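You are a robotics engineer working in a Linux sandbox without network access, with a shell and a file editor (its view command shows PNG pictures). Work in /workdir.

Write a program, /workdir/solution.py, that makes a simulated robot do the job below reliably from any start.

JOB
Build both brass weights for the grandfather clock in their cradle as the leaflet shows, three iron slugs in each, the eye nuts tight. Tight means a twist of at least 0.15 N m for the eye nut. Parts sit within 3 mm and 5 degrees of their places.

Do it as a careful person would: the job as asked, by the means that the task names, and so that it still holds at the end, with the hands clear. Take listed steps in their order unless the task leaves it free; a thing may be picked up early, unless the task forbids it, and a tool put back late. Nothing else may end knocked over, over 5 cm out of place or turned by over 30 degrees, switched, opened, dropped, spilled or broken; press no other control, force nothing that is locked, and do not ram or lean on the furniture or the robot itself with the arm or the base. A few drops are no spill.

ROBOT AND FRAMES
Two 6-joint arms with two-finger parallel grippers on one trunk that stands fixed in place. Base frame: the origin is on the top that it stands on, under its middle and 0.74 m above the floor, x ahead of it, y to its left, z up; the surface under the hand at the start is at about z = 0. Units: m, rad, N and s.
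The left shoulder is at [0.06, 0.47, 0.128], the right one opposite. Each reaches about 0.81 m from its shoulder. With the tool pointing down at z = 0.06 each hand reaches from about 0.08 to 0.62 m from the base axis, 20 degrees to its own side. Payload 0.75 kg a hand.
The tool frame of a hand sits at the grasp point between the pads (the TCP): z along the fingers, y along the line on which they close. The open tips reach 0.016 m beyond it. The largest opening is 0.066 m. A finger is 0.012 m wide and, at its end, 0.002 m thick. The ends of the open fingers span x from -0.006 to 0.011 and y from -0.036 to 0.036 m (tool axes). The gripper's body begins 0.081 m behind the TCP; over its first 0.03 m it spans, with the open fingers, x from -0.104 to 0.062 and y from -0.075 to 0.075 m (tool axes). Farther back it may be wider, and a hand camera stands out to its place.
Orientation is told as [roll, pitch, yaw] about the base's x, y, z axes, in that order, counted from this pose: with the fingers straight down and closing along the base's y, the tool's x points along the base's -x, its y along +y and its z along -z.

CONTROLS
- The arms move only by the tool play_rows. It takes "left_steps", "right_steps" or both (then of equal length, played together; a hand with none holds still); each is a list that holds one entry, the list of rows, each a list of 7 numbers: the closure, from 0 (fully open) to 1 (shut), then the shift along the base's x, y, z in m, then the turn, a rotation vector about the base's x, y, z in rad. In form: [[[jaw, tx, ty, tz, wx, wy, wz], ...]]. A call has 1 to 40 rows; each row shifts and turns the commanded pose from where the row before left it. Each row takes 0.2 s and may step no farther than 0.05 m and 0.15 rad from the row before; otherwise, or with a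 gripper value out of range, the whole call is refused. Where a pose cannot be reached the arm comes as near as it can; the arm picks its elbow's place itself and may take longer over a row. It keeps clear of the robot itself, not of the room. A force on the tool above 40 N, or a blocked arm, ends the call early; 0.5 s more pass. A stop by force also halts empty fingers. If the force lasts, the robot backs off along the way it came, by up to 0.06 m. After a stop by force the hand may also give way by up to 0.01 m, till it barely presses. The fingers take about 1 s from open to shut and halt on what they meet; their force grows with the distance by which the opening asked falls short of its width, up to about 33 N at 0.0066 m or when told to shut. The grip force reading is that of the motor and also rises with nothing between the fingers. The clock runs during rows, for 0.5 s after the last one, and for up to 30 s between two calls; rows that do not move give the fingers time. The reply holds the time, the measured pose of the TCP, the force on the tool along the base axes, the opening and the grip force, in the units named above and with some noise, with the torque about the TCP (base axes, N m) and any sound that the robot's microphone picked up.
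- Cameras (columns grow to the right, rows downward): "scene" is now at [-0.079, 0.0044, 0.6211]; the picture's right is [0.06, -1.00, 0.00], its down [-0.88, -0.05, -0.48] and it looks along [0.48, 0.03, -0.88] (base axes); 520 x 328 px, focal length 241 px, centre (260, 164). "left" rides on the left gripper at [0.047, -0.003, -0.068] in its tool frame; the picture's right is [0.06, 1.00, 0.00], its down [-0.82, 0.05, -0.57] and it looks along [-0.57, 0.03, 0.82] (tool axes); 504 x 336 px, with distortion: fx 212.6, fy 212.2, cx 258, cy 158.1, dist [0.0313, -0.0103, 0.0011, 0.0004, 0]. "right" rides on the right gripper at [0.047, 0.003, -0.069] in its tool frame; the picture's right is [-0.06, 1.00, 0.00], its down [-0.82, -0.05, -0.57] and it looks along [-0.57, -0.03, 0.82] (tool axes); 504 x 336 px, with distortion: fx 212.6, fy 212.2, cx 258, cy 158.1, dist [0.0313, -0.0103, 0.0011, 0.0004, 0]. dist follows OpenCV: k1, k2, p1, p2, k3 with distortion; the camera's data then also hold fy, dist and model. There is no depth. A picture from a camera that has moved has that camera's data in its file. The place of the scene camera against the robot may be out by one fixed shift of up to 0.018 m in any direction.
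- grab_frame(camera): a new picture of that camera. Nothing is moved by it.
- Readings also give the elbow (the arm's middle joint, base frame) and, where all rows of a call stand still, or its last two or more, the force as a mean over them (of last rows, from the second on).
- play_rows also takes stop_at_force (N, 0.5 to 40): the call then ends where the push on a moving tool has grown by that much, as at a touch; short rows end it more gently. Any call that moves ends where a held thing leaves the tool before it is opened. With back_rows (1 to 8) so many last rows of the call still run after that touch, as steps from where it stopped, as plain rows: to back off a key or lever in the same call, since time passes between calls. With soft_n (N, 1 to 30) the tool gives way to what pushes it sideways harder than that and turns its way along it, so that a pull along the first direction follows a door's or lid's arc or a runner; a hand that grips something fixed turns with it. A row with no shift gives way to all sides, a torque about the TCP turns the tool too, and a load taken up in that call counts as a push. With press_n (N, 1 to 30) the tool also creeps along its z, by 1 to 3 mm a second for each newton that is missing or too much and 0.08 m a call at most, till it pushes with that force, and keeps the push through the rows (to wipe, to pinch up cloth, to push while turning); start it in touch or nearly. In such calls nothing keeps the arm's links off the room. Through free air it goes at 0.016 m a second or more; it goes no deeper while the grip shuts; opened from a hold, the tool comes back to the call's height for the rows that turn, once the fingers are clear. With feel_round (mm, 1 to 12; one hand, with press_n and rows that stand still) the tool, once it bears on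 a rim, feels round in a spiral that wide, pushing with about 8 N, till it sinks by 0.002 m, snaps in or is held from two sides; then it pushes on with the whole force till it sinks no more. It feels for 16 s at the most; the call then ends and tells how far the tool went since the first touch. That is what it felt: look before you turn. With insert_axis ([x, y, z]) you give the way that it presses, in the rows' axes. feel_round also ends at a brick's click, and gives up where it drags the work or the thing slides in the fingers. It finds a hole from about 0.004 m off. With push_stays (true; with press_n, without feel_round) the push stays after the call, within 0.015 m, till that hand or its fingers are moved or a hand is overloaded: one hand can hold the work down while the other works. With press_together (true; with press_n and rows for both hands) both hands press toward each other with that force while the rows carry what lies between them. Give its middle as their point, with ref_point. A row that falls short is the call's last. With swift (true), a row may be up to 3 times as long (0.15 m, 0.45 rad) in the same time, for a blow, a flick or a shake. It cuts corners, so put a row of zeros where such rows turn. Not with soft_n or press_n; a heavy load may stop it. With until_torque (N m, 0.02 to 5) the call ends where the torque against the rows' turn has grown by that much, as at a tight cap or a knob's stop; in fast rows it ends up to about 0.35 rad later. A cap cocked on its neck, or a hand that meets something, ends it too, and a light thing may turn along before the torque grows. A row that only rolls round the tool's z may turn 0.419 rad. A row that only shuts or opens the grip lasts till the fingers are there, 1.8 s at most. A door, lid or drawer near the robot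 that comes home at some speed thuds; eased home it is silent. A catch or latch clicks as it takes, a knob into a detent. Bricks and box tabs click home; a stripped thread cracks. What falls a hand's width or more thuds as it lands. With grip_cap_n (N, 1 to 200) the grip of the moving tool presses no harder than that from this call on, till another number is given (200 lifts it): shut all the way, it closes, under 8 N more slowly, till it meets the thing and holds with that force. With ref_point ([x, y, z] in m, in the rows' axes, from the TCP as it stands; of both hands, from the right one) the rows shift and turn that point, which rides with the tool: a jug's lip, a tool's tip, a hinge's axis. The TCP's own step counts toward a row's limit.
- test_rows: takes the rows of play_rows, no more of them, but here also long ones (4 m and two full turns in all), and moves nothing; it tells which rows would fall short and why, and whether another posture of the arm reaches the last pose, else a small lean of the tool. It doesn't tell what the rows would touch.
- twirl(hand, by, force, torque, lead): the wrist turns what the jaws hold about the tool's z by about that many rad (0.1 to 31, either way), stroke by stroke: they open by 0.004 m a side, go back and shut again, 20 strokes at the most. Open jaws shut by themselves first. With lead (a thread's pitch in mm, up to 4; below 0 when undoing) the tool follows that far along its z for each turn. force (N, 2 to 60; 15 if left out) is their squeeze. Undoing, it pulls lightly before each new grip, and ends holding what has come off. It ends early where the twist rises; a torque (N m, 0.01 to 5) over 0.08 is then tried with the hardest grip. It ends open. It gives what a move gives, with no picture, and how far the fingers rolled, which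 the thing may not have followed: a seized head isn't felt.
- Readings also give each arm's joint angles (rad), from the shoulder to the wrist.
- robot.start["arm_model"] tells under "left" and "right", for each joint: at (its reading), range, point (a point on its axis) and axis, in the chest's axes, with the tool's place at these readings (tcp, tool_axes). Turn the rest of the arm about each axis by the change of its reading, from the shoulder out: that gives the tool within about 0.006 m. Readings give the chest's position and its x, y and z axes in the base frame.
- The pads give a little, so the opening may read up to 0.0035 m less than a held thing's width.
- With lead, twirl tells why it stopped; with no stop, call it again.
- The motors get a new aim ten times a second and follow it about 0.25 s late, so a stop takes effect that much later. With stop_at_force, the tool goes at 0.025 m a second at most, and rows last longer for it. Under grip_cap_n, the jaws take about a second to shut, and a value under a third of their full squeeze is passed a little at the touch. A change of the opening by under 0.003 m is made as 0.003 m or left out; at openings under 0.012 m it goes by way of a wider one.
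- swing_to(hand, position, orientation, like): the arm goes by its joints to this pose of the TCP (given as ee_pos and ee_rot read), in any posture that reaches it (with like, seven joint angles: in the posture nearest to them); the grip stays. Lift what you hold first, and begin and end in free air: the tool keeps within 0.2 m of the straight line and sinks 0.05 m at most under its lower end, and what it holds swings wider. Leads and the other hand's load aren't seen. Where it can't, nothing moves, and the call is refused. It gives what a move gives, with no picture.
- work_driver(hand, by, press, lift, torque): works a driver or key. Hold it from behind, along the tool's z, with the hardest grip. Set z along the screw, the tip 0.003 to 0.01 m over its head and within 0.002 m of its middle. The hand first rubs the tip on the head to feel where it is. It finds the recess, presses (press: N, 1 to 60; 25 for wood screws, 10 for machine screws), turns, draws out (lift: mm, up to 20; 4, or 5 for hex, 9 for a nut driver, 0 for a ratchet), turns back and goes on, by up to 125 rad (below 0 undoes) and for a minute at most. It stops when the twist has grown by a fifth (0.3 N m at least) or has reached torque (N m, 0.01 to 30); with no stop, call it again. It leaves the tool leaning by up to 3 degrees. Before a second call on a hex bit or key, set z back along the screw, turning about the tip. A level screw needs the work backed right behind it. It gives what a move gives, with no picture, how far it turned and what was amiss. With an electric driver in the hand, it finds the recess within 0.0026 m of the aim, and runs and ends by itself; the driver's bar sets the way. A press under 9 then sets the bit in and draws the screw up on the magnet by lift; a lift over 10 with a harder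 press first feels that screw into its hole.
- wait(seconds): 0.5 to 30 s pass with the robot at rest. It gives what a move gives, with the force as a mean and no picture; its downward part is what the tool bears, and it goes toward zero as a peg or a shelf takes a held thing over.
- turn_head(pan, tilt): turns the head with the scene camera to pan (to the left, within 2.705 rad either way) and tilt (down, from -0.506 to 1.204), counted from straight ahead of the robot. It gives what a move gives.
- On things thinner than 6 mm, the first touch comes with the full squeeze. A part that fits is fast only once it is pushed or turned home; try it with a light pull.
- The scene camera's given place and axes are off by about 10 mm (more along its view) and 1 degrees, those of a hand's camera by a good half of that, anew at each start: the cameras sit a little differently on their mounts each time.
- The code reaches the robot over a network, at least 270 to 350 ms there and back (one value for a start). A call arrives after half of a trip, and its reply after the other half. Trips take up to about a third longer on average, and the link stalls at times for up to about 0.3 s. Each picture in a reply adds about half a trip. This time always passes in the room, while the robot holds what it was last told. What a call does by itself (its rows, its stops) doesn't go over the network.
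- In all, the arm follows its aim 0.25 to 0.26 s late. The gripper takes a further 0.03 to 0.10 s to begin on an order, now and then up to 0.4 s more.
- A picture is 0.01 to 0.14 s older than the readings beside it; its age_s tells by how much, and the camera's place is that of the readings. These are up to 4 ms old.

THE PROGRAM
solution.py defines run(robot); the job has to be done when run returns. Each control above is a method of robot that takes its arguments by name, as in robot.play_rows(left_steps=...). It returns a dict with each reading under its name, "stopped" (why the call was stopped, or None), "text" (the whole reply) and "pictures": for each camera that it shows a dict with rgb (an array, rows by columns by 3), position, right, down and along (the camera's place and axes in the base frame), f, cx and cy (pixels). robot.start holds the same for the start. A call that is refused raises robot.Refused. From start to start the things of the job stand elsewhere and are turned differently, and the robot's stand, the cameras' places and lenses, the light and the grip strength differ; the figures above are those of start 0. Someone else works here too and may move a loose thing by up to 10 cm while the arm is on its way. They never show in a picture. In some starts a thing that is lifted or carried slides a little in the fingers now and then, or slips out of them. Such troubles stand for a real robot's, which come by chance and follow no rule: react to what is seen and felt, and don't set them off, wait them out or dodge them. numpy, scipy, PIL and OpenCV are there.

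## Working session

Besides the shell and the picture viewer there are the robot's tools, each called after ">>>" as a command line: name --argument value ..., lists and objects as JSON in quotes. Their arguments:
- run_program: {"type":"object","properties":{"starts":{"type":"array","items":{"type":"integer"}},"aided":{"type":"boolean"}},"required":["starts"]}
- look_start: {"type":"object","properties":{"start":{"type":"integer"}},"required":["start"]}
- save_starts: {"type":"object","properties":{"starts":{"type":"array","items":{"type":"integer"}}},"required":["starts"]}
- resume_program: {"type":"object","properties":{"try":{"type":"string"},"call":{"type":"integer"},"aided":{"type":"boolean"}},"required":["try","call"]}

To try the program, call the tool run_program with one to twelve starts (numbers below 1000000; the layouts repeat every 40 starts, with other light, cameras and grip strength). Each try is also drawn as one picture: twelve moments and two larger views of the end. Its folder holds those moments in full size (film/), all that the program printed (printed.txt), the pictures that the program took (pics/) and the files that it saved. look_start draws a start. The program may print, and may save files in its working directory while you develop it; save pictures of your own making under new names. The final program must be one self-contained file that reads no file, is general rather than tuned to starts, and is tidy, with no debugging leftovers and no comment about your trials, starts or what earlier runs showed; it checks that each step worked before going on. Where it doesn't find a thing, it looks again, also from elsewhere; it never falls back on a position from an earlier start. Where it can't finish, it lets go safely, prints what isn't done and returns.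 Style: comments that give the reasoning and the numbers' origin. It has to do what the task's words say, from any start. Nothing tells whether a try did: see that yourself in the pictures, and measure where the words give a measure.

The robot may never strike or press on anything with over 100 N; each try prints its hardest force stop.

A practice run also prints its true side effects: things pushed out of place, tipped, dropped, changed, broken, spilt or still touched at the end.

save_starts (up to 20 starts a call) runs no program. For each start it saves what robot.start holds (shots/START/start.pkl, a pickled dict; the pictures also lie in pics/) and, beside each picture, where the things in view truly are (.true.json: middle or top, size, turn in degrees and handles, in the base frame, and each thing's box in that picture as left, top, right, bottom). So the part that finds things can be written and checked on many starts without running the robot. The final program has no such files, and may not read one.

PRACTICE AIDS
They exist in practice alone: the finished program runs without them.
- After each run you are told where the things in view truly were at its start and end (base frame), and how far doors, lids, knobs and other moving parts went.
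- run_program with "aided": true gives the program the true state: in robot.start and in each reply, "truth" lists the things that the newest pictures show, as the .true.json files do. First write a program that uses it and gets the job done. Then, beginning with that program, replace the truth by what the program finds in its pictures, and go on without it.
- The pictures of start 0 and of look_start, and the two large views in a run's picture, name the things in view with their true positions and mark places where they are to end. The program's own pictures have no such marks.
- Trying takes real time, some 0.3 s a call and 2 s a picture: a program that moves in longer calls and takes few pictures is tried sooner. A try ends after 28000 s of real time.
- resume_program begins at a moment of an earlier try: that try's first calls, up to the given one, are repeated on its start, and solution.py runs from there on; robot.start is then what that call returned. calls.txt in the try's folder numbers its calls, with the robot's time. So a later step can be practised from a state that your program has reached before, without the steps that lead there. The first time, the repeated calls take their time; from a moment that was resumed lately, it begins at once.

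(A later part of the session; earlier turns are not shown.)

```bash
cd /workdir; cat src/50_find.py
```

```text
# ------------------------------------------------------- fitting and finding
# How far a thing may be from where it is thought to be: shifts, then turns.
ON_TABLE = np.array([0.02, 0.02, 0, 0, 0, 0.5])


def fit(views, things, reaches, spread=ON_TABLE, axes=np.eye(3), pointing=0.001, calibrate=False):
    """Move things until their outlines lie on the edges in the pictures, by
    robust Gauss-Newton steps. Each camera may also point wrong by a little
    (rad); with calibrate, the errors of the arms are fitted as well. A spread
    and its axes are given for all things or for each. Gives what remains of
    each spread."""
    arms = list(dict.fromkeys(view.arm for view in views)) if calibrate else []
    spread, axes = np.broadcast_to(spread, (len(things), 6)), np.broadcast_to(axes, (len(things), 3, 3))
    scale = np.concatenate([spread.ravel(), [pointing] * 3 * len(views)] + [ERROR_SPREAD] * len(arms))
    first_view, first_arm = spread.size, spread.size + 3 * len(views)
    state = np.zeros(len(scale))
    for k, arm in enumerate(arms):
        state[first_arm + 17 * k:][:17] = arm.errors / ERROR_SPREAD
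    sensitivities = [view.sensitivity() for view in views] if calibrate else []
    for reach in reaches:
        blocks = []
        for v, view in enumerate(views):
            for t, thing in enumerate(things):
                if norm(thing.middle - view.eye) > 0.6:
                    continue
                for material, points, normals in view.outline(thing):
                    miss, strength = view.edges(material, points, normals, reach)
                    moved = view.project(points[:, None] + 1e-5 * np.eye(4, 3))
                    rate = np.nan_to_num(((moved[:, :3] - moved[:, 3:]) * normals[:, None]).sum(-1) / 1e-5)
                    camera = -np.c_[rate, np.cross(points - view.eye, rate)]
                    rows = np.c_[rate @ axes[t], np.cross(points - thing.middle, rate) @ axes[t], camera[:, 3:]]
                    index = np.r_[6 * t:6 * t + 6, first_view + 3 * v:first_view + 3 * v + 3]
                    if calibrate:
                        rows = np.c_[rows, camera @ sensitivities[v]]
                        index = np.r_[index, first_arm + 17 * arms.index(view.arm) + np.arange(17)]
                    blocks.append((index, rows * scale[index], miss, strength))
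        step = np.zeros(len(scale))
        for width in (reach, reach / 2, reach / 4):
            matrix, vector = np.eye(len(scale)), -state
            for index, rows, miss, strength in blocks:
                weighted = rows.T * (strength / (1 + ((miss - rows @ step[index]) / width)**2))
                matrix[np.ix_(index, index)] += weighted @ rows
                vector[index] += weighted @ miss
            step = np.linalg.solve(matrix, vector)
        state = state + step
        for thing, frame, motion in zip(things, axes, (step * scale)[:first_view].reshape(-1, 6)):
            twist = from_rotvec(frame @ motion[3:])
            thing.p = thing.middle + frame @ motion[:3] + twist @ (thing.p - thing.middle)
            thing.R = twist @ thing.R
        for k, arm in enumerate(arms):
            arm.errors = (state * scale)[first_arm + 17 * k:][:17]
        for view, twist in zip(views, (state * scale)[first_view:first_arm].reshape(-1, 3)):
            view.eye, view.axes = view.arm.camera(view.read)
            view.axes = from_rotvec(twist) @ view.axes
    return (np.sqrt(np.diag(np.linalg.inv(matrix))) * scale)[:first_view].reshape(-1, 6)


def landmarks(view):
    """Slugs, discs and nuts that stand free on the green in a picture: a class
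    number, the height of their middle, and the ray to it."""
    found = []
    for material in ("iron", "brass"):
        mask = cv2.morphologyEx(np.uint8(view.maps[material] > 127), cv2.MORPH_CLOSE, np.ones((5, 5)))
        mask = cv2.morphologyEx(mask, cv2.MORPH_OPEN, np.ones((3, 3)))
        for contour in cv2.findContours(mask, cv2.RETR_EXTERNAL, cv2.CHAIN_APPROX_NONE)[0]:
            hull = cv2.convexHull(contour)
            moments = cv2.moments(hull)
            if moments["m00"] < 60:
                continue
            middle = np.array([moments["m10"], moments["m01"]]) / moments["m00"]
            around = contour[:, 0] + 5 * unit(contour[:, 0] - middle)
            ray = view.rays(middle)[0]
            down = -(view.axes @ ray)[2]
            if down < 0.45 or view.looks("free", around).mean() < 0.95 or view.looks("table", around).mean() < 0.5:
                continue
            area = moments["m00"] * ray[2]**3 * ((view.eye[2] - 0.015) / down / view.focal[0])**2
            if material == "iron" and 0.0012 < area < 0.004:
                found.append((0, 0.021, *ray))
            elif material == "brass" and 0.0012 < area < 0.0036:
                found.append((1, 0.014, *ray))
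            elif material == "brass" and 0.0003 < area < 0.0012:
                found.append((2, 0.007, *ray))
    return np.array(found).reshape(-1, 5)


def align_landmarks(views, arms):
    """Rough calibration: change the arms' errors until each landmark falls on
    one spot of the table from all views. Marks of one class attract each other
    within a width that shrinks from the errors' size to a few millimetres.
    Gives the share of the marks that have found a partner."""
    marks = [landmarks(view) for view in views]
    sensitivities = [view.sensitivity() * ERROR_SPREAD for view in views]
    source = np.repeat(np.arange(len(views)), [len(m) for m in marks])
    kind = np.concatenate(marks)[:, 0]
    related = (kind[:, None] == kind) & (source[:, None] != source)
    for width in np.geomspace(0.035, 0.004, 24):
        spots, rates = [], []
        for view, mark, sensitivity in zip(views, marks, sensitivities):
            rays = mark[:, 2:] @ view.axes.T
            reach = rays * ((mark[:, 1] - view.eye[2]) / rays[:, 2])[:, None]
            moved = sensitivity[:3].T + np.cross(sensitivity[3:].T, reach[:, None])
            rate = np.zeros((len(mark), len(arms), 17, 2))
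            rate[:, arms.index(view.arm)] = moved[..., :2] - moved[..., 2:] * (rays[:, :2] / rays[:, 2:])[:, None]
            spots.append((view.eye + reach)[:, :2])
            rates.append(rate.reshape(len(mark), 17 * len(arms), 2))
        spots, rates = np.concatenate(spots), np.concatenate(rates)
        pull = related * np.exp(-((spots[:, None] - spots)**2).sum(-1) / (2 * width**2))
        weight = pull / (pull.sum(1, keepdims=True) + 0.1)
        laplacian = (np.diag((weight + weight.T).sum(1)) - weight - weight.T) / width**2
        state = np.concatenate([arm.errors / ERROR_SPREAD for arm in arms])
        matrix = np.eye(len(state)) + sum(rates[..., i].T @ laplacian @ rates[..., i] for i in (0, 1))
        vector = state + sum(rates[..., i].T @ laplacian @ spots[:, i] for i in (0, 1))
        for arm, errors in zip(arms, (state - np.linalg.solve(matrix, vector)).reshape(-1, 17)):
            arm.errors = errors * ERROR_SPREAD
        for view in views:
            view.eye, view.axes = view.arm.camera(view.read)
    return (pull.max(1) > 0.5).mean()


def support(views, thing):
    """How well the pictures bear a thing out: a count of the outline points
    that lie on an edge less those that show table, and the same as a share.
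    Points that something else hides count for nothing."""
    good = bad = 0.0
    for view in views:
        if norm(thing.middle - view.eye) < 0.6:
            for material, points, normals in view.outline(thing):
                miss, strength = view.edges(material, points, normals, 2)
                hit = strength * np.exp(-(miss / 1.6)**4)
                uv = view.project(points)
                wrong = view.looks("table", uv - 2.5 * normals)
                if material != "steel":
                    wrong = wrong + 0.5 * view.looks(material, uv + 2.5 * normals)
                good, bad = good + hit.sum(), bad + (wrong * (1 - hit)).sum()
    return good - bad, (good - bad) / (good + bad + 5)


CELL = 0.004
GRID = np.dstack([*np.meshgrid(np.arange(-0.3, 0.9, CELL), np.arange(-0.75, 0.75, CELL), indexing="ij"),
                  np.zeros((300, 375))])


def plan_of(views, height):
    """A level slice through the scene: for each material, the share of the
    views that show it at each cell. A view in which something else is in the
    way counts for little."""
    votes = {name: np.zeros(GRID.shape[:2]) for name in ("table", "brass", "iron", "wood", "free")}
    for view in views:
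        uv = view.project(GRID + height * UP)
        near = norm(GRID - view.eye, axis=-1) < min(0.65, 3 * view.eye[2])
        for name in votes:
            votes[name] += near * view.looks(name, uv)
    free, table = votes.pop("free"), votes["table"]
    plan = {name: count / (0.8 * (count + table * (name != "table")) + 0.2 * free + 0.3)
            for name, count in votes.items()}
    return plan | {"seen": free}


def find_block(kind, inside, around, yaws):
    """The best place for a block's footprint: on 'inside', within 'around'."""
    half = PIECES[kind][0][1].max(0)
    offsets = np.dstack(np.mgrid[-70:71, -70:71]) * CELL
    best = -np.inf, None
    for yaw in yaws:
        over = (np.abs(offsets @ turn(2, yaw)[:2, :2]) - half[:2]).max(-1)
        body, border = over < 0, (over > 0.004) & (over < 0.024)
        score = (cv2.filter2D(inside, -1, body / body.sum(), borderType=cv2.BORDER_CONSTANT)
                 + cv2.filter2D(around, -1, border / border.sum(), borderType=cv2.BORDER_CONSTANT))
        if score.max() > best[0]:
            best = score.max(), Thing(kind, GRID.reshape(-1, 3)[score.argmax()], turn(2, yaw))
    return best


def find_fixtures(views):
    """The cradle, the parts board and the leaflet, or None."""
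    plan = plan_of(views, 0.02)
    wood, fixtures = plan["wood"], []
    for kind, yaws in (("cradle", np.arange(-30, 31, 5)), ("board", np.arange(-90, 90, 6))):
        score, thing = find_block(kind, wood, plan["table"] - plan["wood"], rad(yaws))
        if score < 1:
            return None
        fit(views, [thing], (7, 5, 3, 2))
        wood = wood - 2 * (thing.solids()[0].distance(GRID) < 0.01)
        fixtures.append(thing)
    # The leaflet stands behind the cradle, on the one large patch where no
    # view shows table.
    table = ramp(plan_of(views, 0.0)["table"], 0.1, 0.4)
    ahead = GRID[..., 0] - fixtures[0].p[0]
    zone = (ahead > 0.05) & (ahead < 0.45) & (np.abs(GRID[..., 1]) < 0.5)
    score, leaflet = find_block("leaflet", zone * (1 - table), table, rad(np.arange(-20, 21, 2)))
    return fixtures + [leaflet] if score >= 1 else None


# How parts come to rest: the tilt of their axis, how far up it the middle of
# what touches the table is, and the headings worth trying. The usual ways come
# first, then those of a part that has tipped over or fallen.
RESTING = [[("slug", 0, 0.02, [0]), ("shell", 0, 0.01, [0]), ("top", 0, 0.01, [0]),
            ("spindle", 0, 0.018, [0]), ("nut", 103, 0.018, range(0, 360, 30))],
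           [("spindle", 33, 0.014, range(0, 360, 15)), ("spindle", 100, 0.014, range(0, 360, 12)),
            ("slug", 90, 0.021, range(0, 180, 30)), ("shell", 90, 0.069, range(0, 180, 15)),
            ("nut", 0, 0.01, range(0, 180, 45)), ("top", 180, 0.01, [0])]]


def resting(kind, spot, tilt, up_axis, azimuth):
    thing = Thing(kind, np.zeros(3), turn(2, azimuth) @ turn(1, tilt))
    lowest = min(corners[:, 2].min() for _, corners in thing.pieces())
    thing.p = (spot - up_axis * thing.R[:, 2]) * [1, 1, 0] - lowest * UP
    return thing


def identify(views, spot, material, area):
    """The part that best explains a patch of brass or iron, or None."""
    views = sorted((view for view in views if view.shows(spot, 0.6)), key=lambda view: norm(view.eye - spot))[:8]
    best, count, share = None, 0, 0
    for ways in RESTING:
        guesses = [resting(kind, spot, rad(tilt), up_axis, rad(azimuth))
                   for kind, tilt, up_axis, azimuths in ways for azimuth in azimuths
                   if PIECES[kind][0][0] == material and (area < 0.0016 if kind == "nut" else area > 0.0007)]
        for guess in guesses:
            fit(views, [guess], (6, 4), pointing=0.0003)
        for guess in sorted(guesses, key=lambda guess: -support(views, guess)[0])[:3]:
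            fit(views, [guess], (4, 3, 2), pointing=0.0003)
            if support(views, guess)[0] > count:
                best, (count, share) = guess, support(views, guess)
        if share > 0.75:
            break
    return best if share > 0.45 and count > 30 else None


def find_parts(views, known):
    """All parts on the table that these views show, but for the known things."""
    plan, parts = plan_of(views, 0.011), []
    points = GRID + 0.011 * UP
    solids = solids_of(known) + MAST
    clear = gaps(points, np.zeros(1), solids + [post(0.06, y, 0.09, 0.1) for y in (-0.47, 0.47)]) > 0.002
    clear &= (plan["seen"] > 1.5) & (ndimage.uniform_filter(plan["table"], 30) > 0.25)
    for material in ("brass", "iron"):
        patches = ndimage.binary_fill_holes(clear & (plan[material] > 0.5))
        while True:
            density = ndimage.gaussian_filter(patches * 1.0, 0.014 / CELL)
            if density.max() < 0.12:
                break
            labels, _ = ndimage.label(patches)
            peak = np.unravel_index((density * patches).argmax(), density.shape)
            patch = labels == labels[peak]
            near = patch & (norm(GRID - GRID[peak], axis=-1) < 0.04)
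            part = identify(views, GRID[near].mean(0), material, near.sum() * CELL**2)
            if part is None and patch.sum() > 1.3 * near.sum():
                part = identify(views, GRID[patch].mean(0), material, patch.sum() * CELL**2)
            if part is not None and gaps(part.spheres()[:, :3], np.zeros(1), solids).min() > 0.004:
                parts.append(part)
                solids += part.solids()
                patches &= gaps(points, np.zeros(1), part.solids()) > 0.008
            patches &= ~near | (norm(GRID - GRID[peak], axis=-1) > 0.03)
    return parts


def calibrate(views, fixtures, parts):
    """Fine calibration on the cradle, the board and the standing parts. From
    afar the thin brass discs show only their bright face, so their height is
    left a little free."""
    things = fixtures[:2] + [part for part in parts if part.upright]
    spread = [ON_TABLE + 0.002 * np.eye(6)[2] * (thing.kind in ("top", "spindle")) for thing in things]
    fit(views, things, (6, 4, 3, 2, 2), spread, calibrate=True)
    for part in parts:
        part.p[2] *= not part.upright


def boss_yaw(views, spindle):
    """How far a spindle's square boss is turned from its present axes: the yaw
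    at which the boss's outline meets the edges best in these side views."""
    yaws, scores = rad(np.arange(0, 90, 1.5)), []
    for yaw in yaws:
        turned, score = Thing("spindle", spindle.p, spindle.R @ turn(2, yaw)), 0.0
        for view in views:
            for material, points, normals in view.outline(turned):
                boss = (points - turned.p) @ turned.R[:, 2] < 0.0142
                for side in (normals[:, 0] > 0.8, normals[:, 0] < -0.8):
                    if (boss & side).any():
                        miss, strength = view.edges(material, points[boss & side], normals[boss & side], 4)
                        score += (strength / (1 + (miss / 1.2)**2)).mean()
        scores.append(score)
    if max(scores) < 1.5:
        raise Trouble("the spindle's boss cannot be made out")
    return yaws[ndimage.gaussian_filter1d(scores, 1.5, mode="wrap").argmax()]
```

```bash
cd /workdir; cat src/60_plan.py
```

```text
# ------------------------------------------------------------------ planning
# For each part: its width where it is gripped, and the grips as (tilt of the
# fingers from its axis, height on the axis, how far beyond the TCP that lies).
# Slugs are taken at a slant so that the rod passes in front of the hand, the
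# flat tops and nuts with the very fingertips.
WIDTH = {"spindle": 0.005, "slug": 0.048, "shell": 0.055, "top": 0.056, "nut": 0.02}
GRIPS = {"spindle": [(tilt, 0.09, 0.004) for tilt in (40, 52, 64, -52)],
         "slug": [(32, 0.026, 0.002), (42, 0.026, 0.002), (51, 0.027, 0.003), (59, 0.031, 0.003),
                  (-48, 0.027, 0.003)],
         "shell": [(tilt, 0.115, 0.003) for tilt in (15, 32, 45, 58, -48)],
         "top": [(tilt, 0.0105, 0.011) for tilt in (0, 18, 32, 42)],
         "nut": [(tilt, 0.0075, 0.0105) for tilt in (60, 74, 86, -60, -74, -86)]}
SPINS = rad(np.arange(0, 360, 10))
# A pose scores up to 1 with ample room all round, and 0 where it just fails.
GOOD_ENOUGH = 0.15


def pre_opening(kind):
    return min(WIDTH[kind] + 0.024, FULL_OPENING)


def grip_poses(part):
    """Tool poses (grips x spins) that hold a part where it is."""
    tilt, height, beyond = np.array(GRIPS[part.kind]).T[..., None]
    R = part.R @ attitude(SPINS, rad(tilt))
    return part.along(height[..., None]) - beyond[..., None] * R[..., 2], R


def carrying_poses(held, p, R):
    """Tool poses that bring a held part to the place p with the axes R."""
    tool = R @ held.R.T
    return p - tool @ held.p, tool


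def own_gap(centres, radii):
    """Room between a hand and its own upper arm."""
    apart = norm(centres[..., :-10, None, :] - centres[..., None, -3:, :], axis=-1)
    return (apart - radii[:-10, None] - radii[-3:]).min((-1, -2))


def arm_gap(centres, radii, arm, q):
    """Room between spheres and an arm at these joint angles."""
    theirs, sizes = arm.spheres(q, arm.in_tool())
    square = (centres**2).sum(-1)[..., None] + (theirs**2).sum(-1) - 2 * centres @ theirs.T
    return (np.sqrt(np.maximum(square, 0)) - sizes).min(-1) - radii


def room_round(arm, q, in_tool, solids, others):
    """Room round an arm at joint angles q, with the other arm at any of 'others'."""
    centres, radii = arm.spheres(q, in_tool)
    gap = gaps(centres, radii, solids + [TABLE])
    for theirs in others:
        gap = np.minimum(gap, arm_gap(centres, radii, arm.other, theirs) - 0.025)
    return np.minimum(gap.min(-1), own_gap(centres, radii) + 0.02)


def match_grips(pick, put, part, into_socket):
    """Scores for carrying a part with each grip and spin. A round part can be
    put down facing any way. A spindle fits its socket in four ways only, and as
    long as its boss has not been seen it should be possible to meet any."""
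    if not into_socket:
        reach = put.max(1, keepdims=True)
    else:
        quarters = put.reshape(len(put), 4, -1).max(1)
        if part.yaw_known:
            reach = np.tile(np.minimum(quarters, np.roll(quarters, 1, 1)), 4)
        else:
            reach = np.maximum(quarters, 0).mean(1, keepdims=True)
    return np.minimum(pick, reach) * (1 + 0.1 * np.maximum(pick, reach))


class Scene:
    """What is known to be on the table, and what the arms can do among it."""

    def __init__(self, fixtures, loose, table):
        self.fixtures, self.loose, self.cradle = fixtures, loose, fixtures[0]
        self.steps = [0, 0]  # how far each weight has got
        self.stacks = [[], []]
        self.doubtful = []  # room kept free round a part that has gone missing
        # Cells well inside the table's edges; the things on it leave holes to fill.
        table = ndimage.minimum_filter(ndimage.maximum_filter(table, 25), 25 + 30)
        self.ground = GRID[::8, ::8][table[::8, ::8]]

    def seat(self, index, height=0.0):
        return self.cradle.p + self.cradle.R[:, 1] * SOCKET_OFFSET * (2 * index - 1) + height * UP

    def set_steps(self, index, steps):
        self.steps[index] = steps
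        self.stacks[index] = [Thing(f"stack {steps}", self.seat(index), self.cradle.R)] if steps else []

    def later(self, steps):
        """The scene after so many steps, with the loose parts gone."""
        scene = copy.copy(self)
        scene.loose, scene.steps, scene.stacks = [], [0, 0], [[], []]
        for index in (0, 1):
            scene.set_steps(index, steps)
        return scene

    def beneath(self, index):
        return self.stacks[index] or [self.cradle]

    def missing(self):
        """The kinds of part of which fewer are known than are still needed."""
        needed = Counter(kind for steps in self.steps for kind, _ in STEPS[steps:])
        return list(needed - Counter(part.kind for part in self.loose))

    def things(self):
        return self.fixtures + self.loose + self.stacks[0] + self.stacks[1]

    def obstacles(self, without=()):
        # The window sill runs along behind the leaflet.
        sill = Solid(self.cradle.p + [0.65, 0, 0], (0.2, 2, 0.22))
        things = [thing for thing in self.things() if thing not in without]
        return solids_of(things) + MAST + ARM_BASES + [sill] + self.doubtful

    def columns(self, arm, part, p, R, beneath=()):
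        """Judge tool poses that hold a part at rest on the table or on a stack.
        The hand comes straight down to such a pose and leaves straight up, both
        with the part and without. Gives a score, positive where this can be
        done, and the rise after which the arm is free to swing."""
        shape, p, R = p.shape[:-1], p.reshape(-1, 3), R.reshape(-1, 3, 3)
        score, rise = np.full(len(p), -1.0), np.zeros(len(p))
        can = (range_left(arm.joints(p, R)) > 0) & (np.abs(R[:, 2, 1]) < 0.3)
        if can.any():
            p, R = p[can], R[can]
            least = np.maximum(top_of([part, *beneath]) + 0.028 - p[:, 2],
                               max(top_of(beneath) + 0.024 - part.p[2], 0.04))
            rises = np.c_[least[:, None] * np.linspace(0, 1, 6), least[:, None] + [0.03, 0.06, 0.1]]
            q = arm.joints(p[:, None] + rises[..., None] * UP, R[:, None])
            others, own = self.obstacles([part, *beneath]), [TABLE] + solids_of([part, *beneath])
            room = []
            for opening, heights in ((pre_opening(part.kind), slice(0, 5)), (FULL_OPENING, slice(5, 9))):
                centres, radii = arm.spheres(np.nan_to_num(q[:, heights]), hand_spheres(opening))
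                close = gaps(centres, radii, own)
                fingers = close[..., :FINGER_SPHERES]  # they have to come near, but not touch
                fingers[:] = np.where(fingers < -0.0015, -1, fingers + 0.02)
                room.append(np.minimum(np.minimum(close, gaps(centres, radii, others)).min(-1),
                                       own_gap(centres, radii)))
            room = np.hstack(room)
            carried = part.spheres()
            lifted = gaps(carried[:, :3] + rises[..., None, None] * UP, carried[:, 3], others).min(-1)
            free = (room > 0.018) & (lifted > 0.012) & (np.arange(9) >= 5)
            first, rows = free.argmax(1), np.arange(len(p))
            quality = np.minimum((room - 0.005) / 0.013, range_left(q) / 0.2)
            worst = np.minimum.accumulate(quality, 1)[rows, first]
            # Of equal poses, those with the forearm least rolled move most evenly.
            score[can] = np.where(free.any(1), np.minimum(worst, 1)
                                  * (1 - 0.08 * np.abs(np.nan_to_num(q[:, 0, 3]))), -1)
            rise[can] = rises[rows, first]
        return score.reshape(shape), rise.reshape(shape)

    def grip_scores(self, arm, part, beneath=()):
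        p, R = grip_poses(part)
        if part.kind == "nut" and not beneath and not part.upright:
            p[:, np.abs(np.sin(SPINS)) > 0.01] = np.nan  # the fingers close level, in the eye's plane
        return self.columns(arm, part, p, R, beneath)[0]

    def fitting_scores(self, arm, index):
        """Scores of the grips for putting the next part on a weight."""
        kind, height = STEPS[self.steps[index]]
        return self.grip_scores(arm, Thing(kind, self.seat(index, height), self.cradle.R), self.beneath(index))

    def free_spots(self, without=()):
        """Free places on the table before the robot."""
        spots = self.ground[(np.abs(self.ground[:, 0] - 0.28) < 0.26) & (np.abs(self.ground[:, 1]) < 0.4)]
        return spots[gaps(spots + 0.015 * UP, np.zeros(1), self.obstacles(without)) > 0.05]

    def dragging(self, arm, nut, end):
        """The best way to set the shut fingertips into a lying nut's eye and to
        draw it to a spot: the score, and the tool's pose in the eye."""
        tilt = np.repeat(rad([0, 18, -18, 34, -34]), 18)
        R = attitude(np.tile(SPINS[::2], 5), tilt)
        # The lower corner of the 0.012 m wide tips goes to the eye's middle.
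        eye = nut.along(RING_MIDDLE) * [1, 1, 0]
        p = eye - FINGERTIP * R[..., 2] - 0.006 * np.sin(tilt)[:, None] * R[..., 0]
        way = np.vstack([np.outer([0.07, 0.035], UP), np.outer(np.linspace(0, 1, 6), end - eye),
                         end - eye + np.outer([0.035, 0.07], UP)])
        q = arm.joints(p[:, None] + way, R[:, None])
        centres, radii = arm.spheres(np.nan_to_num(q), hand_spheres(0))
        room = gaps(centres, radii, self.obstacles([nut]))
        room[..., :FINGER_SPHERES] += 0.005
        room = np.minimum(room.min(-1), own_gap(centres, radii))
        score = np.minimum(np.minimum((room - 0.005) / 0.013, range_left(q) / 0.2).min(1), 1)
        score *= 1 - 0.5 * np.abs(tilt) - 0.08 * np.abs(np.nan_to_num(q[:, 2, 3]))
        return score.max(), p[score.argmax()], R[score.argmax()]

    def route(self, arm, goal):
        """Corners of a way in joint space, from a small random road map whose
        edges are only checked when a shortest way uses them."""
        start, in_tool, solids, others = arm.q, arm.in_tool(), self.obstacles(), [arm.other.q]
        ends, axes = arm.pose(np.array([start, goal]))
        end_room = room_round(arm, np.array([start, goal]), in_tool, solids, others)

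        def lean(R):
            return np.arccos(np.clip((R @ arm.held.R[:, 2])[..., 2], -1, 1))

        def passable(q):
            """The arm may begin and end in a tight place if it gains room from
            there. A part is kept near upright, so as not to swivel."""
            p, R = arm.pose(q)
            wanted = (end_room - 0.003 + 0.2 * norm(p[:, None] - ends, axis=-1)).min(-1)
            good = room_round(arm, q, in_tool, solids, others) > np.minimum(wanted, 0.03)
            if arm.held:
                good &= lean(R) < max(rad(45), lean(axes).max() + rad(10))
            return good

        def passable_edge(a, b):
            line = a + np.linspace(0, 1, int(joint_distance(a, b) / 0.03) + 3)[:, None] * (b - a)
            return passable(line[::6]).all() and passable(line).all()

        if passable_edge(start, goal):
            return [goal]
        random = np.random.default_rng(0)
        for count in (150, 400, 1000):
            # Poses above either end, the more turned and drawn in the farther from it.
            like = random.integers(2, size=count)
            spread = random.uniform(0, 1, count)
            waist = np.array([start[0], goal[0]])
            about = turn(2, spread * (waist[1 - like] - waist[like] + random.normal(0, 0.3, count)))
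            p = arm.shoulder + (about @ (ends[like] - arm.shoulder)[..., None])[..., 0]
            p += np.outer(np.sqrt(random.uniform(0, 1, count)) * np.maximum(0.32 - p[:, 2], 0.08), UP)
            p -= (np.sqrt(spread) * random.uniform(0, 0.45, count))[:, None] * (p - arm.shoulder) * [1, 1, 0]
            nodes = arm.joints(p, turn(2, spread * random.normal(0, 1, count)) @ about @ axes[like])
            nodes = np.vstack([PARK, nodes, nodes + spread[:, None] * (PARK - nodes)])
            nodes = nodes[range_left(nodes) > 0]
            nodes = np.vstack([start, goal, random.permutation(nodes[passable(nodes)])[:count // 3]])
            length = joint_distance(nodes[:, None], nodes)
            cost, checked = length + 0.15 + 0.1 * length**2, set()
            while len(checked) < count:
                total, before = dijkstra(cost, indices=0, return_predecessors=True)
                if not np.isfinite(total[1]):
                    break
                way = [1]
                while way[0] != 0:
                    way.insert(0, before[way[0]])
                for edge in zip(way, way[1:]):
                    if edge not in checked:
                        checked.add(edge)
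                        if not passable_edge(*nodes[list(edge)]):
                            cost[edge] = cost[edge[::-1]] = np.inf
                            break
                else:
                    return list(nodes[way[1:]])
        return None

    def viewpoints(self, arm, points, elevations, distances, subjects=(), others=()):
        """Joint angles from which a hand camera sees these points, with the
        azimuth of its sight and a score. The points come to lie just beyond the
        fingertips in the picture, 20 degrees from the tool's z. The other arm
        may go on to the joint angles 'others' meanwhile."""
        azimuth, elevation, distance = (g.ravel() for g in np.meshgrid(SPINS, rad(elevations), distances))
        sight = heading(azimuth) * np.cos(elevation)[:, None] - np.sin(elevation)[:, None] * UP
        eye = points.mean(0) - distance[:, None] * sight
        R = attitude(azimuth, rad(70) - elevation)
        q = arm.joints(eye - R @ arm.mount[0], R)
        can = range_left(q) > 0.02
        q, eye, azimuth, distance = q[can], eye[can], azimuth[can], distance[can]
        room = room_round(arm, q, hand_spheres(FULL_OPENING), self.obstacles(), [arm.other.q, *others])
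        rays = points[:, None] + np.linspace(0.25, 0.9, 12)[:, None] * (eye[:, None, None] - points[:, None])
        solids = [solid for solid in self.obstacles(subjects) if solid not in self.doubtful]
        clear = np.minimum(gaps(rays, np.zeros(1), solids), arm_gap(rays, 0, arm.other, arm.other.q))
        shown = ramp(clear.min(-1), 0.0, 0.01).mean(-1)
        score = shown * ramp(room, 0.02, 0.03) * np.sqrt(min(distances) / distance)
        good = (score > 0.2) & (shown > 0.6)
        return q[good], azimuth[good], score[good]
```

```bash
cd /workdir; cat src/70_job.py
```

```text
# ------------------------------------------------------------------- the job
# Poses (x, y, z, azimuth, tilt) from which the left hand photographs the table;
# the right hand takes their mirror images. In this order the arm stays above
# all that can stand on the table, and the wrist turns enough to show its errors.
SURVEY = [(0.25, 0.2, 0.24, -120, 30), (0.15, 0.55, 0.33, -105, -15), (0.55, 0.35, 0.33, -150, -30),
          (0.15, 0.1, 0.28, 120, -45), (0.35, 0.3, 0.33, -165, -45), (0.2, 0.15, 0.28, -150, -45),
          (0.25, 0.35, 0.28, -105, -45), (0.1, 0.05, 0.24, -15, -15), (0.3, 0.25, 0.33, 90, 0),
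          (0.6, 0.4, 0.33, 120, -45), (0.35, 0.3, 0.33, 75, -15), (0.35, 0.3, 0.33, 45, 15)]
SEARCH_SPOTS = np.array([(x, y, 0) for x, ys in ((-0.02, (-0.2, 0.2)), (0.25, (-0.5, -0.25, 0, 0.25, 0.5)),
                                                 (0.5, (-0.45, -0.15, 0.15, 0.45))) for y in ys])
# How high a part's foot is when it meets the socket, the rod or the slugs.
ENTRY = {"spindle": CRADLE_TOP, "slug": ROD_TIP, "shell": 0.159, "top": ROD_TIP, "nut": ROD_TIP}
NUT_START = 0.182  # the foot of a nut whose countersink rests on the rod
THIN_WALL_GRIP = 15  # N, for the shells
# The twist that is put on a nut beyond the wrist's friction (N m): twice what
# the job asks, and short of the 0.45 at which the eye prises the fingers open.
TIGHT = 0.3
MOST_SETBACKS = 12  # in a row


class Job:
    def __init__(self, robot):
        self.robot, self.scene = robot, None
        self.arms = left, right = [Arm(robot, side) for side in ("left", "right")]
        left.other, right.other = right, left
        self.slack_nuts = {}  # those that are on a rod but not yet tight, by weight
        self.last_seen = np.zeros(3)  # where a search for missing parts begins
        self.setbacks = 0  # since the last part went on
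        self.random = np.random.default_rng(0)

    def varied(self, scores):
        """Scores with some chance in them after a setback, so that a retry goes
        about it in another way."""
        return scores * (1 - min(0.3 * self.setbacks, 0.8) * self.random.random(np.shape(scores)))

    # Moving and looking.
    def go(self, arm, goal):
        arm.leave()
        if not arm.held:
            arm.jaw = 0.0
        way = self.scene.route(arm, goal)
        if way is None:
            raise Trouble(f"the {arm.side} arm finds no free way")
        arm.swing(way)

    def park(self, arm):
        if joint_distance(arm.q, PARK) > 0.15:
            self.go(arm, PARK)

    def view(self, arm):
        """A picture in which what the fingers and the other arm hide is marked."""
        view = View(arm, *arm.photograph())
        own, other = (np.c_[a.spheres(a.q, hand_spheres(float(a.reading("opening"))))] for a in (arm, arm.other))
        view.screens = np.vstack([own[:FINGER_SPHERES * (arm.jaw > 0)], other])
        return view

    def observe(self, arm, viewpoints, count=1, apart=np.pi):
        """Take pictures from the best of these viewpoints that are near at hand.
        Their azimuths are spread out, modulo the angle 'apart'."""
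        (q, azimuth, score), views = viewpoints, []
        for _ in range(count + 3):
            if len(views) == count or score.max(initial=0) <= 0:
                break
            best = self.varied(score / (1 + 0.15 * joint_distance(q, arm.q))).argmax()
            like = np.abs(wrap(azimuth - azimuth[best], apart))
            if self.scene.route(arm, q[best]) is None:
                score = score * (joint_distance(q, q[best]) > 0.5)
                continue
            self.go(arm, q[best])
            views.append(self.view(arm))
            score = score * ramp(like, 0, apart / 3)
        return views

    # Knowing where the parts are.
    def survey(self):
        """Photograph the table, calibrate the arms on it and find all on it."""
        for arm in self.arms:
            arm.swing([arm.q - 0.2 * np.eye(6)[1], PARK])  # up by the shoulder first
        shots = []
        for turned in (0, 12):
            for arm, mirror in zip(self.arms, (1, -1)):
                for x, y, z, azimuth, tilt in SURVEY:
                    q = arm.joints(np.array([x, mirror * y, z]), attitude(rad(mirror * azimuth), rad(tilt)))
                    arm.swing([np.clip(q + rad(turned) * np.eye(6)[5], Q_LOW, Q_HIGH)])
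                    shots.append((arm, *arm.photograph()))
                arm.swing([PARK])
                arm.lens = Lens([picture for taker, picture, _ in shots if taker is arm])
            views = [View(*shot) for shot in shots]
            agreement = align_landmarks(views, self.arms)
            fixtures = find_fixtures(views)
            if fixtures and agreement > 0.6:
                parts = find_parts(views, fixtures)
                calibrate(views, fixtures, parts)
                self.scene = Scene(fixtures, parts, plan_of(views, 0.0)["table"] > 0.6)
                return
        raise Trouble("the cradle and what stands round it were not found")

    def lose(self, part):
        """Forget a part, and keep clear of where it may be until it is found."""
        self.scene.loose = [other for other in self.scene.loose if other is not part]
        self.last_seen = part.p * [1, 1, 0]
        self.scene.doubtful.append(post(*part.p[:2], 0.13, part.height))

    def gone(self, views):
        """The loose parts in whose place the pictures show bare table."""
        def bare(view, part):
            core = part.pieces()[0][1].mean(0) + 0.004 * np.vstack([np.eye(3), -np.eye(3)])
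            return view.shows(core[0], 0.45) and view.looks("table", view.project(core)).mean() > 0.8

        return [part for part in self.scene.loose if any(bare(view, part) for view in views)]

    def search(self):
        """Look for missing parts, from where the last one was lost outward."""
        scene = self.scene
        spots = sorted(SEARCH_SPOTS, key=lambda spot: norm(spot - self.last_seen))
        for spot in [self.last_seen] + spots:
            arm = self.arms[int(spot[1] < 0)]
            self.park(arm.other)
            views = self.observe(arm, scene.viewpoints(arm, spot[None], (50, 65, 80), (0.3, 0.35)), 3, 2 * np.pi)
            scene.loose = [part for part in scene.loose if part not in self.gone(views)]
            scene.loose += find_parts(views, scene.things())
            if not scene.missing():
                scene.doubtful = []
                return
        self.last_seen = SEARCH_SPOTS[np.argmax(norm(SEARCH_SPOTS - self.last_seen, axis=1))] / 2
        raise Trouble(f"nowhere to be seen: {', '.join(scene.missing())}")

    def locate(self, view, part, reaches):
        """Refine a loose part's place, and make sure that nothing has gone."""
        seen = part.copy()
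        round_part = part.upright and part.kind != "nut"
        fit([view], [seen], reaches, ON_TABLE * [1, 1, 1, 1, 1, not round_part], pointing=0.0003)
        count, share = support([view], seen)
        lost = [other for other in self.gone([view]) if other is not part] + [part] * int(count < 12 or share < 0.5)
        part.p, part.R = (part.p, part.R) if part in lost else (seen.p, seen.R)
        for thing in lost:
            self.lose(thing)
        if lost:
            raise Trouble(f"a {lost[0].kind} is not where it was")

    def look_at(self, arm, part):
        self.park(arm.other)
        points = np.array([part.along(0.01), part.along(0.7 * part.height)])
        for view in self.observe(arm, self.scene.viewpoints(arm, points, (35, 50, 65), (0.17, 0.21, 0.26), [part])):
            self.locate(view, part, (14, 8, 4, 2, 2))

    # Handling parts.
    def pick(self, arm, part, rate):
        """Take a part off the table. 'rate' turns the scores of its grips there
        into scores for the whole way that it is to go."""
        scene = self.scene
        self.look_at(arm, part)
        rating = rate(scene.grip_scores(arm, part))
        if rating.max() <= 0:
            raise Trouble(f"a {part.kind} cannot be reached after all")
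        grip = np.unravel_index(self.varied(rating).argmax(), rating.shape)
        p, R = (array[grip] for array in grip_poses(part))
        rise = scene.columns(arm, part, p, R)[1]
        self.go(arm, arm.joints(p + rise * UP, R))
        arm.way_out = p[2] + rise
        view = self.view(arm)
        if part.kind != "spindle" and view.shows(part.along(0.8 * part.height)):
            self.locate(view, part, (8, 4, 2, 2))
            p, R = (array[grip] for array in grip_poses(part))
        if pre_opening(part.kind) < FULL_OPENING:
            arm.set_opening(pre_opening(part.kind))
        arm.settle(p + (rise - 0.006) * UP, R, 0.0015)
        left = arm.lower(p, R)
        if left > 0.003:
            self.lose(part)
            raise Trouble(f"the fingers met something on their way to a {part.kind}")
        before = arm.pose()
        arm.set_opening(0, grip_cap_n=THIN_WALL_GRIP if part.kind == "shell" else 200)
        # The pads draw the part into the plane midway between them.
        held = part.seen_from(*before)
        gripped = held.along(GRIPS[part.kind][grip[0]][1]) * [1, 0, 1]
        held.R = from_rotvec(np.cross(held.R[:, 2], unit(held.R[:, 2] * [1, 0, 1]))) @ held.R
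        held.p = gripped - held.R[:, 2] * GRIPS[part.kind][grip[0]][1]
        arm.held = held
        scene.loose.remove(part)
        self.check_hold(arm)
        arm.leave()
        self.check_hold(arm)

    def holds(self, arm):
        """The pads give by up to 0.0035 m on the wide parts."""
        width = WIDTH[arm.held.kind]
        return max(width - 0.006, 0.002) < arm.reading("opening") < width + 0.003

    def check_hold(self, arm):
        if not self.holds(arm):
            raise Trouble(f"the {arm.held.kind} is not between the fingers")

    def release(self, arm):
        """Let go, rise and open wide. Gives the part as it was left."""
        part, arm.held = arm.held.carried_by(*arm.pose()), None
        arm.set_opening(pre_opening(part.kind), grip_cap_n=200)
        arm.leave()
        if arm.jaw > 0:
            arm.set_opening(FULL_OPENING)
        return part

    def measure(self, arm, views, references=()):
        """Find how the held part lies in the fingers, and where the references
        are against it. The pads fix it along the tool's y, but it may have slid
        and swivelled between them."""
        p, R = arm.pose()
        part, references = arm.held.carried_by(p, R), [thing.copy() for thing in references]
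        cocking = 0.1 if part.kind == "nut" else 0.02
        spread = [(0.005, 0.0007, 0.005, cocking, 0.15, cocking)] + [
            (0.0004, 0.0004, 0.0003, 0, 0, 0) if thing.kind == "cradle" else (0.001, 0.001, 0.0003, 0.006, 0.006, 0)
            for thing in references]
        axes = [R] + [np.eye(3)] * len(references)
        if views:
            fit(views, [part], (14, 9, 5), spread[0], R)
        views = views + [self.view(arm)]
        fit(views, [part] + references, (6, 4, 3, 2, 2), spread, axes, pointing=0.002)
        count, share = support(views, part)
        if count < 15 or share < 0.4:
            raise Trouble(f"the {part.kind} in the hand cannot be made out")
        arm.held = part.seen_from(p, R)
        return references

    def placing(self, arm, spot, yaws, beneath=()):
        """The best yaw for standing the held part on a spot: the score, the
        yaw, and the rise above the tool's pose there."""
        p, R = carrying_poses(arm.held, spot, turn(2, yaws))
        score, rise = self.scene.columns(arm, Thing(arm.held.kind, spot), p, R, beneath)
        best = self.varied(score / (1 + 0.05 * joint_distance(np.nan_to_num(arm.joints(p, R)), arm.q))).argmax()
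        return score[best], yaws[best], rise[best]

    def find_boss(self, arm, index):
        """Hold a spindle up for the other camera, which sees the square boss
        under the disc from the side. Its outline tells the yaw."""
        scene = self.scene
        for height in (0.17, 0.13, 0.09, 0.05):
            q = arm.joints(*carrying_poses(arm.held, scene.seat(index, height), turn(2, SPINS)))
            room = room_round(arm, np.nan_to_num(q), arm.in_tool(), scene.obstacles(), [arm.other.q])
            score = np.minimum(range_left(q) / 0.2, ramp(room, 0.01, 0.03)) - 0.1 * np.abs(np.nan_to_num(q[:, 3]))
            if score.max() > 0.5:
                break
        self.go(arm, q[score.argmax()])
        boss = arm.held.carried_by(*arm.pose()).along(0.007)
        viewpoints = scene.viewpoints(arm.other, boss[None], (0, 6, 12), (0.15, 0.18, 0.22))
        views = self.observe(arm.other, viewpoints, 3, np.pi / 2)
        self.measure(arm, views)
        spindle = arm.held.carried_by(*arm.pose())
        spindle.R = spindle.R @ turn(2, boss_yaw(views, spindle))
        spindle.yaw_known = True
        arm.held = spindle.seen_from(*arm.pose())

    def put_on(self, arm, index):
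        """Add the held part to a weight."""
        scene, (kind, height) = self.scene, STEPS[self.scene.steps[index]]
        if kind == "spindle" and not arm.held.yaw_known:
            self.find_boss(arm, index)
        height = NUT_START if kind == "nut" else height
        yaws = bearing(scene.cradle.R[:, 0]) + SPINS[::9 if kind == "spindle" else 1]
        beneath, target = scene.beneath(index), scene.seat(index, height)
        self.park(arm.other)
        score, yaw, rise = self.placing(arm, target, yaws, beneath)
        if score <= 0:
            return self.set_aside(arm)
        p, R = carrying_poses(arm.held, target, turn(2, yaw))
        self.go(arm, arm.joints(p + rise * UP, R))
        self.check_hold(arm)
        arm.way_out = p[2] + rise
        # The other camera looks along the line on which the fingers close, so
        # that it sees what the hand's own camera cannot judge.
        part = arm.held.carried_by(*arm.pose())
        points = np.array([part.along(0.01), Thing(kind, target).along(0.7 * part.height)])
        q, azimuth, score = scene.viewpoints(
            arm.other, points, (12, 22, 32, 42), np.array([0.16, 0.19, 0.23, 0.28]) + 0.3 * np.ptp(points[:, 2]),
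            beneath + [scene.cradle], arm.joints(p + np.outer([0, rise / 2], UP), R))
        score = score * (0.3 + np.abs(heading(azimuth) @ R[:, 1]))
        views = self.observe(arm.other, (q, azimuth, score), 2 if kind in ("spindle", "nut") else 1)
        seen = self.measure(arm, views, [scene.cradle] + scene.stacks[index])[-1]
        shift = seen.along(ENTRY[kind]) - beneath[0].along(ENTRY[kind])
        target = target + shift * [1, 1, 0]
        if self.placing(arm, target, np.array([yaw]), beneath)[0] <= -0.2:
            raise Trouble(f"the {kind} has slid too far in the fingers")
        p, R = carrying_poses(arm.held, target, turn(2, yaw))
        arm.settle(p + (ENTRY[kind] + 0.014 - height) * UP, R)
        left = arm.lower(p, R, [ENTRY[kind] - height])
        self.check_hold(arm)
        if left > (0.0015 if kind == "nut" else 0.0025):
            raise Trouble(f"the {kind} stuck {1000 * left:.0f} mm above its place")
        part = self.release(arm)
        self.confirm(arm, part, target)
        scene.set_steps(index, scene.steps[index] + 1)
        self.setbacks = 0
        if kind == "nut":
            self.slack_nuts[index] = part

    def confirm(self, arm, part, target):
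        """Check that a part has stayed in its place. If the pictures from where
        the hands are leave a doubt, the arm looks again from two other sides."""
        def in_place(views):
            part.p = target.copy()
            fit(views, [part], (4, 3, 2), (0.0015, 0.0015, 0.003, 0.02, 0.02, 0.2 * (part.kind == "nut")))
            count, share = support(views, part)
            return count > 8 and share > 0.1 and norm(part.p - target) < 0.004

        if in_place([self.view(taker) for taker in self.arms]):
            return
        scene = self.scene
        scene.doubtful.append(post(*target[:2], 0.04, 0.23))
        self.park(arm.other)
        viewpoints = scene.viewpoints(arm, part.middle[None], (15, 30, 45), (0.19, 0.23, 0.28),
                                      scene.stacks[0] + scene.stacks[1])
        views = self.observe(arm, viewpoints, 2)
        scene.doubtful.pop()
        if not in_place(views):
            self.lose(part)
            raise Trouble(f"the {part.kind} did not stay in its place")

    # Making parts reachable.
    def staging_spot(self, part, reach):
        """A free spot from which a part can go on to the weights, and which
        scores well by 'reach'. Gives the score and the spot."""
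        scene, kind = self.scene, part.kind
        steps = [step for step, (its_kind, _) in enumerate(STEPS) if its_kind == kind]
        later = scene.later(steps[-1])
        later.loose = [other for other in scene.loose if other is not part]
        seats = [index for index in (0, 1) if scene.steps[index] <= steps[-1]]
        fitting = {(arm, index): later.fitting_scores(arm, index) for arm in self.arms for index in seats}
        spots = scene.free_spots([part])
        spots = spots[norm(spots - part.p, axis=1) > 0.1]
        best = -1, None
        for spot in sorted(spots, key=lambda spot: norm(spot - scene.cradle.p + [0.13, 0, 0]))[:120:2]:
            placed = Thing(kind, spot)
            score = reach(placed)
            if score > best[0]:
                picks = {arm: later.grip_scores(arm, placed) for arm in self.arms}
                onward = min((max(match_grips(picks[arm], fitting[arm, index], placed, kind == "spindle").max()
                                  for arm in self.arms) for index in seats), default=1)
                best = max(best, (min(score, max(onward, 0.01)), spot), key=lambda option: option[0])
            if best[0] > 0.7:
                break
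        return best

    def set_aside(self, arm):
        """Stand the held part on a free spot of the table."""
        self.park(arm.other)
        part = arm.held.carried_by(*arm.pose())
        score, spot = self.staging_spot(part, lambda placed: self.placing(arm, placed.p, SPINS)[0])
        if score <= 0:
            raise Trouble(f"there is no room to put the {part.kind} down")
        _, yaw, rise = self.placing(arm, spot, SPINS)
        p, R = carrying_poses(arm.held, spot, turn(2, yaw))
        self.go(arm, arm.joints(p + rise * UP, R))
        self.check_hold(arm)
        arm.way_out = p[2] + rise
        arm.lower(p - 0.002 * UP, R)
        part = self.release(arm)
        part.p, part.R = part.p * [1, 1, 0], turn(2, bearing(part.R[:, 0]))
        self.scene.loose.append(part)

    def relay(self, part):
        """Move a part to where it is easier to take. Gives whether it could."""
        scene = self.scene
        if part.kind == "nut" and not part.upright:
            return self.drag(part)
        picks = {arm: scene.grip_scores(arm, part) for arm in self.arms}
        for arm in sorted(self.arms, key=lambda arm: -picks[arm].max()):
            if picks[arm].max() > 0:
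                def rate(pick, placed):
                    return match_grips(pick, scene.grip_scores(arm, placed), part, False)

                score, spot = self.staging_spot(part, lambda placed: rate(picks[arm], placed).max())
                if score > 0.02:
                    self.pick(arm, part, lambda pick: rate(pick, Thing(part.kind, spot)))
                    self.set_aside(arm)
                    return True
        return False

    def drag(self, nut):
        """Where the open fingers have no room beside a lying nut, their shut
        tips still fit into its eye. Drawn along, it turns to trail behind them."""
        scene = self.scene
        eye = nut.along(RING_MIDDLE) * [1, 1, 0]
        fitting = {(arm, index): scene.fitting_scores(arm, index)
                   for arm in self.arms for index in (0, 1) if scene.steps[index] == len(STEPS) - 1}
        solids, options = scene.obstacles([nut]), []
        for end in scene.free_spots([nut]):
            if 0.06 < norm(end - eye) < 0.17:
                way = eye + np.outer(np.linspace(0, 1, 8), end - eye) + 0.01 * UP
                room = np.minimum(gaps(way, np.zeros(1), solids), 0.045)
                if (np.diff(room) > -0.001).all():
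                    lying = resting("nut", end, rad(103), RING_MIDDLE + 0.006, bearing(end - eye))
                    others = copy.copy(scene)
                    others.loose = [part for part in scene.loose if part is not nut]
                    onward = max((match_grips(others.grip_scores(arm, lying), put, lying, False).max()
                                  for (arm, _), put in fitting.items()), default=1)
                    options.append((max(onward, 0.05) - norm(end - eye), end, lying))
        plans = [(scene.dragging(arm, nut, end)[0], value, arm, end, lying)
                 for value, end, lying in sorted(options, key=lambda option: -option[0])[:24] for arm in self.arms]
        plans = [plan for plan in plans if plan[0] > 0]
        if not plans:
            return False
        _, _, arm, end, lying = max(plans, key=lambda plan: min(plan[0], 0.6) + plan[1])
        self.look_at(arm, nut)
        score, p, R = scene.dragging(arm, nut, end)
        if score <= 0:
            raise Trouble("a nut cannot be reached after all")
        self.go(arm, arm.joints(p + 0.07 * UP, R))
        arm.way_out = p[2] + 0.07
        arm.set_opening(0.001)
        arm.settle(p + 0.025 * UP, R)
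        arm.lower(p + 0.0005 * UP, R)
        shift = end - nut.along(RING_MIDDLE) * [1, 1, 0]
        for share in np.linspace(0, 1, int(norm(shift) / 0.02) + 2)[1:]:
            arm.glide(p + share * shift + 0.0005 * UP, R, step=0.007)
        nut.p, nut.R = lying.p, lying.R
        arm.leave()
        return True

    # The nuts.
    def screwing_pose(self, index, nut):
        """The arm and its joint angles with the fingertips astride the top of the
        eye, as near to upright as it reaches, and a stroke ahead of the wrist."""
        wire = self.scene.seat(index, NUT_START - 0.003 + RING_MIDDLE + RING_RADIUS)
        for tilt in rad(np.arange(0, 25, 3)):
            for arm in sorted(self.arms, key=lambda arm: norm(arm.shoulder - wire)):
                R = attitude(bearing(wire - arm.shoulder), tilt)
                p = wire - 0.003 * R[:, 2]
                q = arm.joints(p + np.outer([0, 0.04], UP), R)
                if range_left(q).min() > 0.08:
                    across = nut.R[:, 0] @ R
                    q[:, 5] += np.arctan2(-across[0], across[1])
                    q[:, 5] += wrap(q[0, 5] + 1.1, np.pi) - 1.1 - q[0, 5]
                    return arm, q
        raise Trouble("no arm reaches the nut from above")

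    def tighten(self, index):
        """Run a nut down its thread by half turns, after which the flat eye lies
        between the fingers as before. It takes six turns to the top."""
        nut = self.slack_nuts[index]
        arm, (low, high) = self.screwing_pose(index, nut)
        self.park(arm.other)
        self.go(arm, high)
        p, R = arm.pose(low)
        arm.way_out = p[2] + 0.04
        arm.settle(p + 0.034 * UP, R)
        arm.lower(p, R)
        free = twist = 0.0
        for _ in range(24):
            arm.settle(p, arm.pose(np.r_[low[:5], arm.goal[5]])[1])
            arm.set_opening(0.01)  # gently first, so that the eye turns flat to the pads
            if not 0.002 < arm.set_opening(0) < 0.009:
                arm.set_opening(FULL_OPENING)
                raise Trouble("the nut's eye is not between the fingers")
            end = min(arm.q[5] + np.pi, 1.9)
            if arm.roll(end - arm.q[5], until_torque=0.2):
                while (twist := arm.twist() - free) < TIGHT and arm.q[5] < end + 0.7:
                    arm.roll(0.12)
            else:
                free = min(free or 1.0, arm.twist())
            nut.R = turn(2, bearing(arm.pose()[1][:, 1]))
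            arm.set_opening(0.046)
            if twist >= TIGHT:
                break
            if arm.roll(-np.pi):
                arm.roll(end - np.pi - arm.q[5])
        else:
            raise Trouble("the nut does not get tight")
        arm.leave()
        del self.slack_nuts[index]
        print(f"Nut {index + 1} took {twist:.2f} N m.")

    # The order of work.
    def advance(self):
        """Put on one more part in the leaflet's order, or make that possible."""
        scene, step = self.scene, min(self.scene.steps)
        kind = STEPS[step][0]
        seats = [index for index in (0, 1) if scene.steps[index] == step]
        puts = {(arm, index): scene.fitting_scores(arm, index) for arm in self.arms for index in seats}

        def rate(pick, part, arm, index):
            return match_grips(pick, puts[arm, index], part, kind == "spindle")

        holder = next((arm for arm in self.arms if arm.held), None)
        if holder:
            if holder.held.kind != kind:
                return self.set_aside(holder)
            return self.put_on(holder, max(seats, key=lambda index: puts[holder, index].max()))
        parts = [part for part in scene.loose if part.kind == kind]
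        options = []
        for part in parts:
            for arm in self.arms:
                pick = scene.grip_scores(arm, part)
                options += [(rate(pick, part, arm, index).max(), part, arm, index) for index in seats]
        # Slugs that the growing stacks would hem in go first.
        later = scene.later(4)
        hemmed = [part for part in parts if kind == "slug"
                  and max(later.grip_scores(arm, part).max() for arm in self.arms) < 0.5]
        for some, least in ((hemmed, GOOD_ENOUGH), (parts, 0.4), (parts, GOOD_ENOUGH)):
            usable = [option for option in options if option[1] in some and option[0] > least]
            if usable:
                _, part, arm, index = max(usable, key=lambda option: self.varied(option[0]))
                self.pick(arm, part, lambda pick: rate(pick, part, arm, index))
                return self.put_on(arm, index)
            if (least == GOOD_ENOUGH or kind == "nut") and any(self.relay(part) for part in some):
                return None
        neighbours = sorted((norm(other.p - part.p), n) for n, other in enumerate(scene.loose)
                            for part in parts if other.kind != kind)
        if not any(self.relay(scene.loose[n]) for distance, n in neighbours if distance < 0.2):
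            for part in parts:
                self.lose(part)
            raise Trouble(f"no {kind} can be reached")
        return None

    def recover(self):
        """After a failed step: give up a part that is no longer held, and rise."""
        for arm in self.arms:
            if arm.held and not self.holds(arm):
                self.lose(arm.held.carried_by(*arm.pose()))
                opening, arm.held = pre_opening(arm.held.kind), None
                arm.set_opening(opening, grip_cap_n=200)
            arm.leave()

    def build(self):
        scene, failed = self.scene, False
        while min(scene.steps) < len(STEPS) or self.slack_nuts:
            try:
                if failed:
                    self.recover()
                failed = False
                if self.slack_nuts:
                    self.tighten(next(iter(self.slack_nuts)))
                elif scene.missing() and not any(arm.held for arm in self.arms):
                    self.search()
                else:
                    self.advance()
            except Trouble as trouble:
                print(f"Trying again, as {trouble}.")
                self.setbacks, failed = self.setbacks + 1, True
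                if self.setbacks > MOST_SETBACKS:
                    raise

    def finish(self):
        """Put down what is still held, and take the hands out of the way."""
        for arm in self.arms:
            try:
                self.recover()
                if arm.held:
                    self.set_aside(arm)
                self.park(arm)
            except (Trouble, self.robot.Refused) as trouble:
                print(f"The {arm.side} arm stays where it is, as {trouble}.")

    def report(self):
        for index in (0, 1):
            steps = self.scene.steps[index] if self.scene else 0
            lacking = [kind for kind, _ in STEPS[steps:]] + ["tightening"] * (index in self.slack_nuts)
            print(f"Weight {index + 1}: " + (f"not done: {', '.join(lacking)}." if lacking else "done."))


def run(robot):
    job = Job(robot)
    try:
        job.survey()
        job.build()
    except (Trouble, robot.Refused) as trouble:
        print(f"Giving up, as {trouble}.")
    if job.scene:
        job.finish()
    job.report()
```

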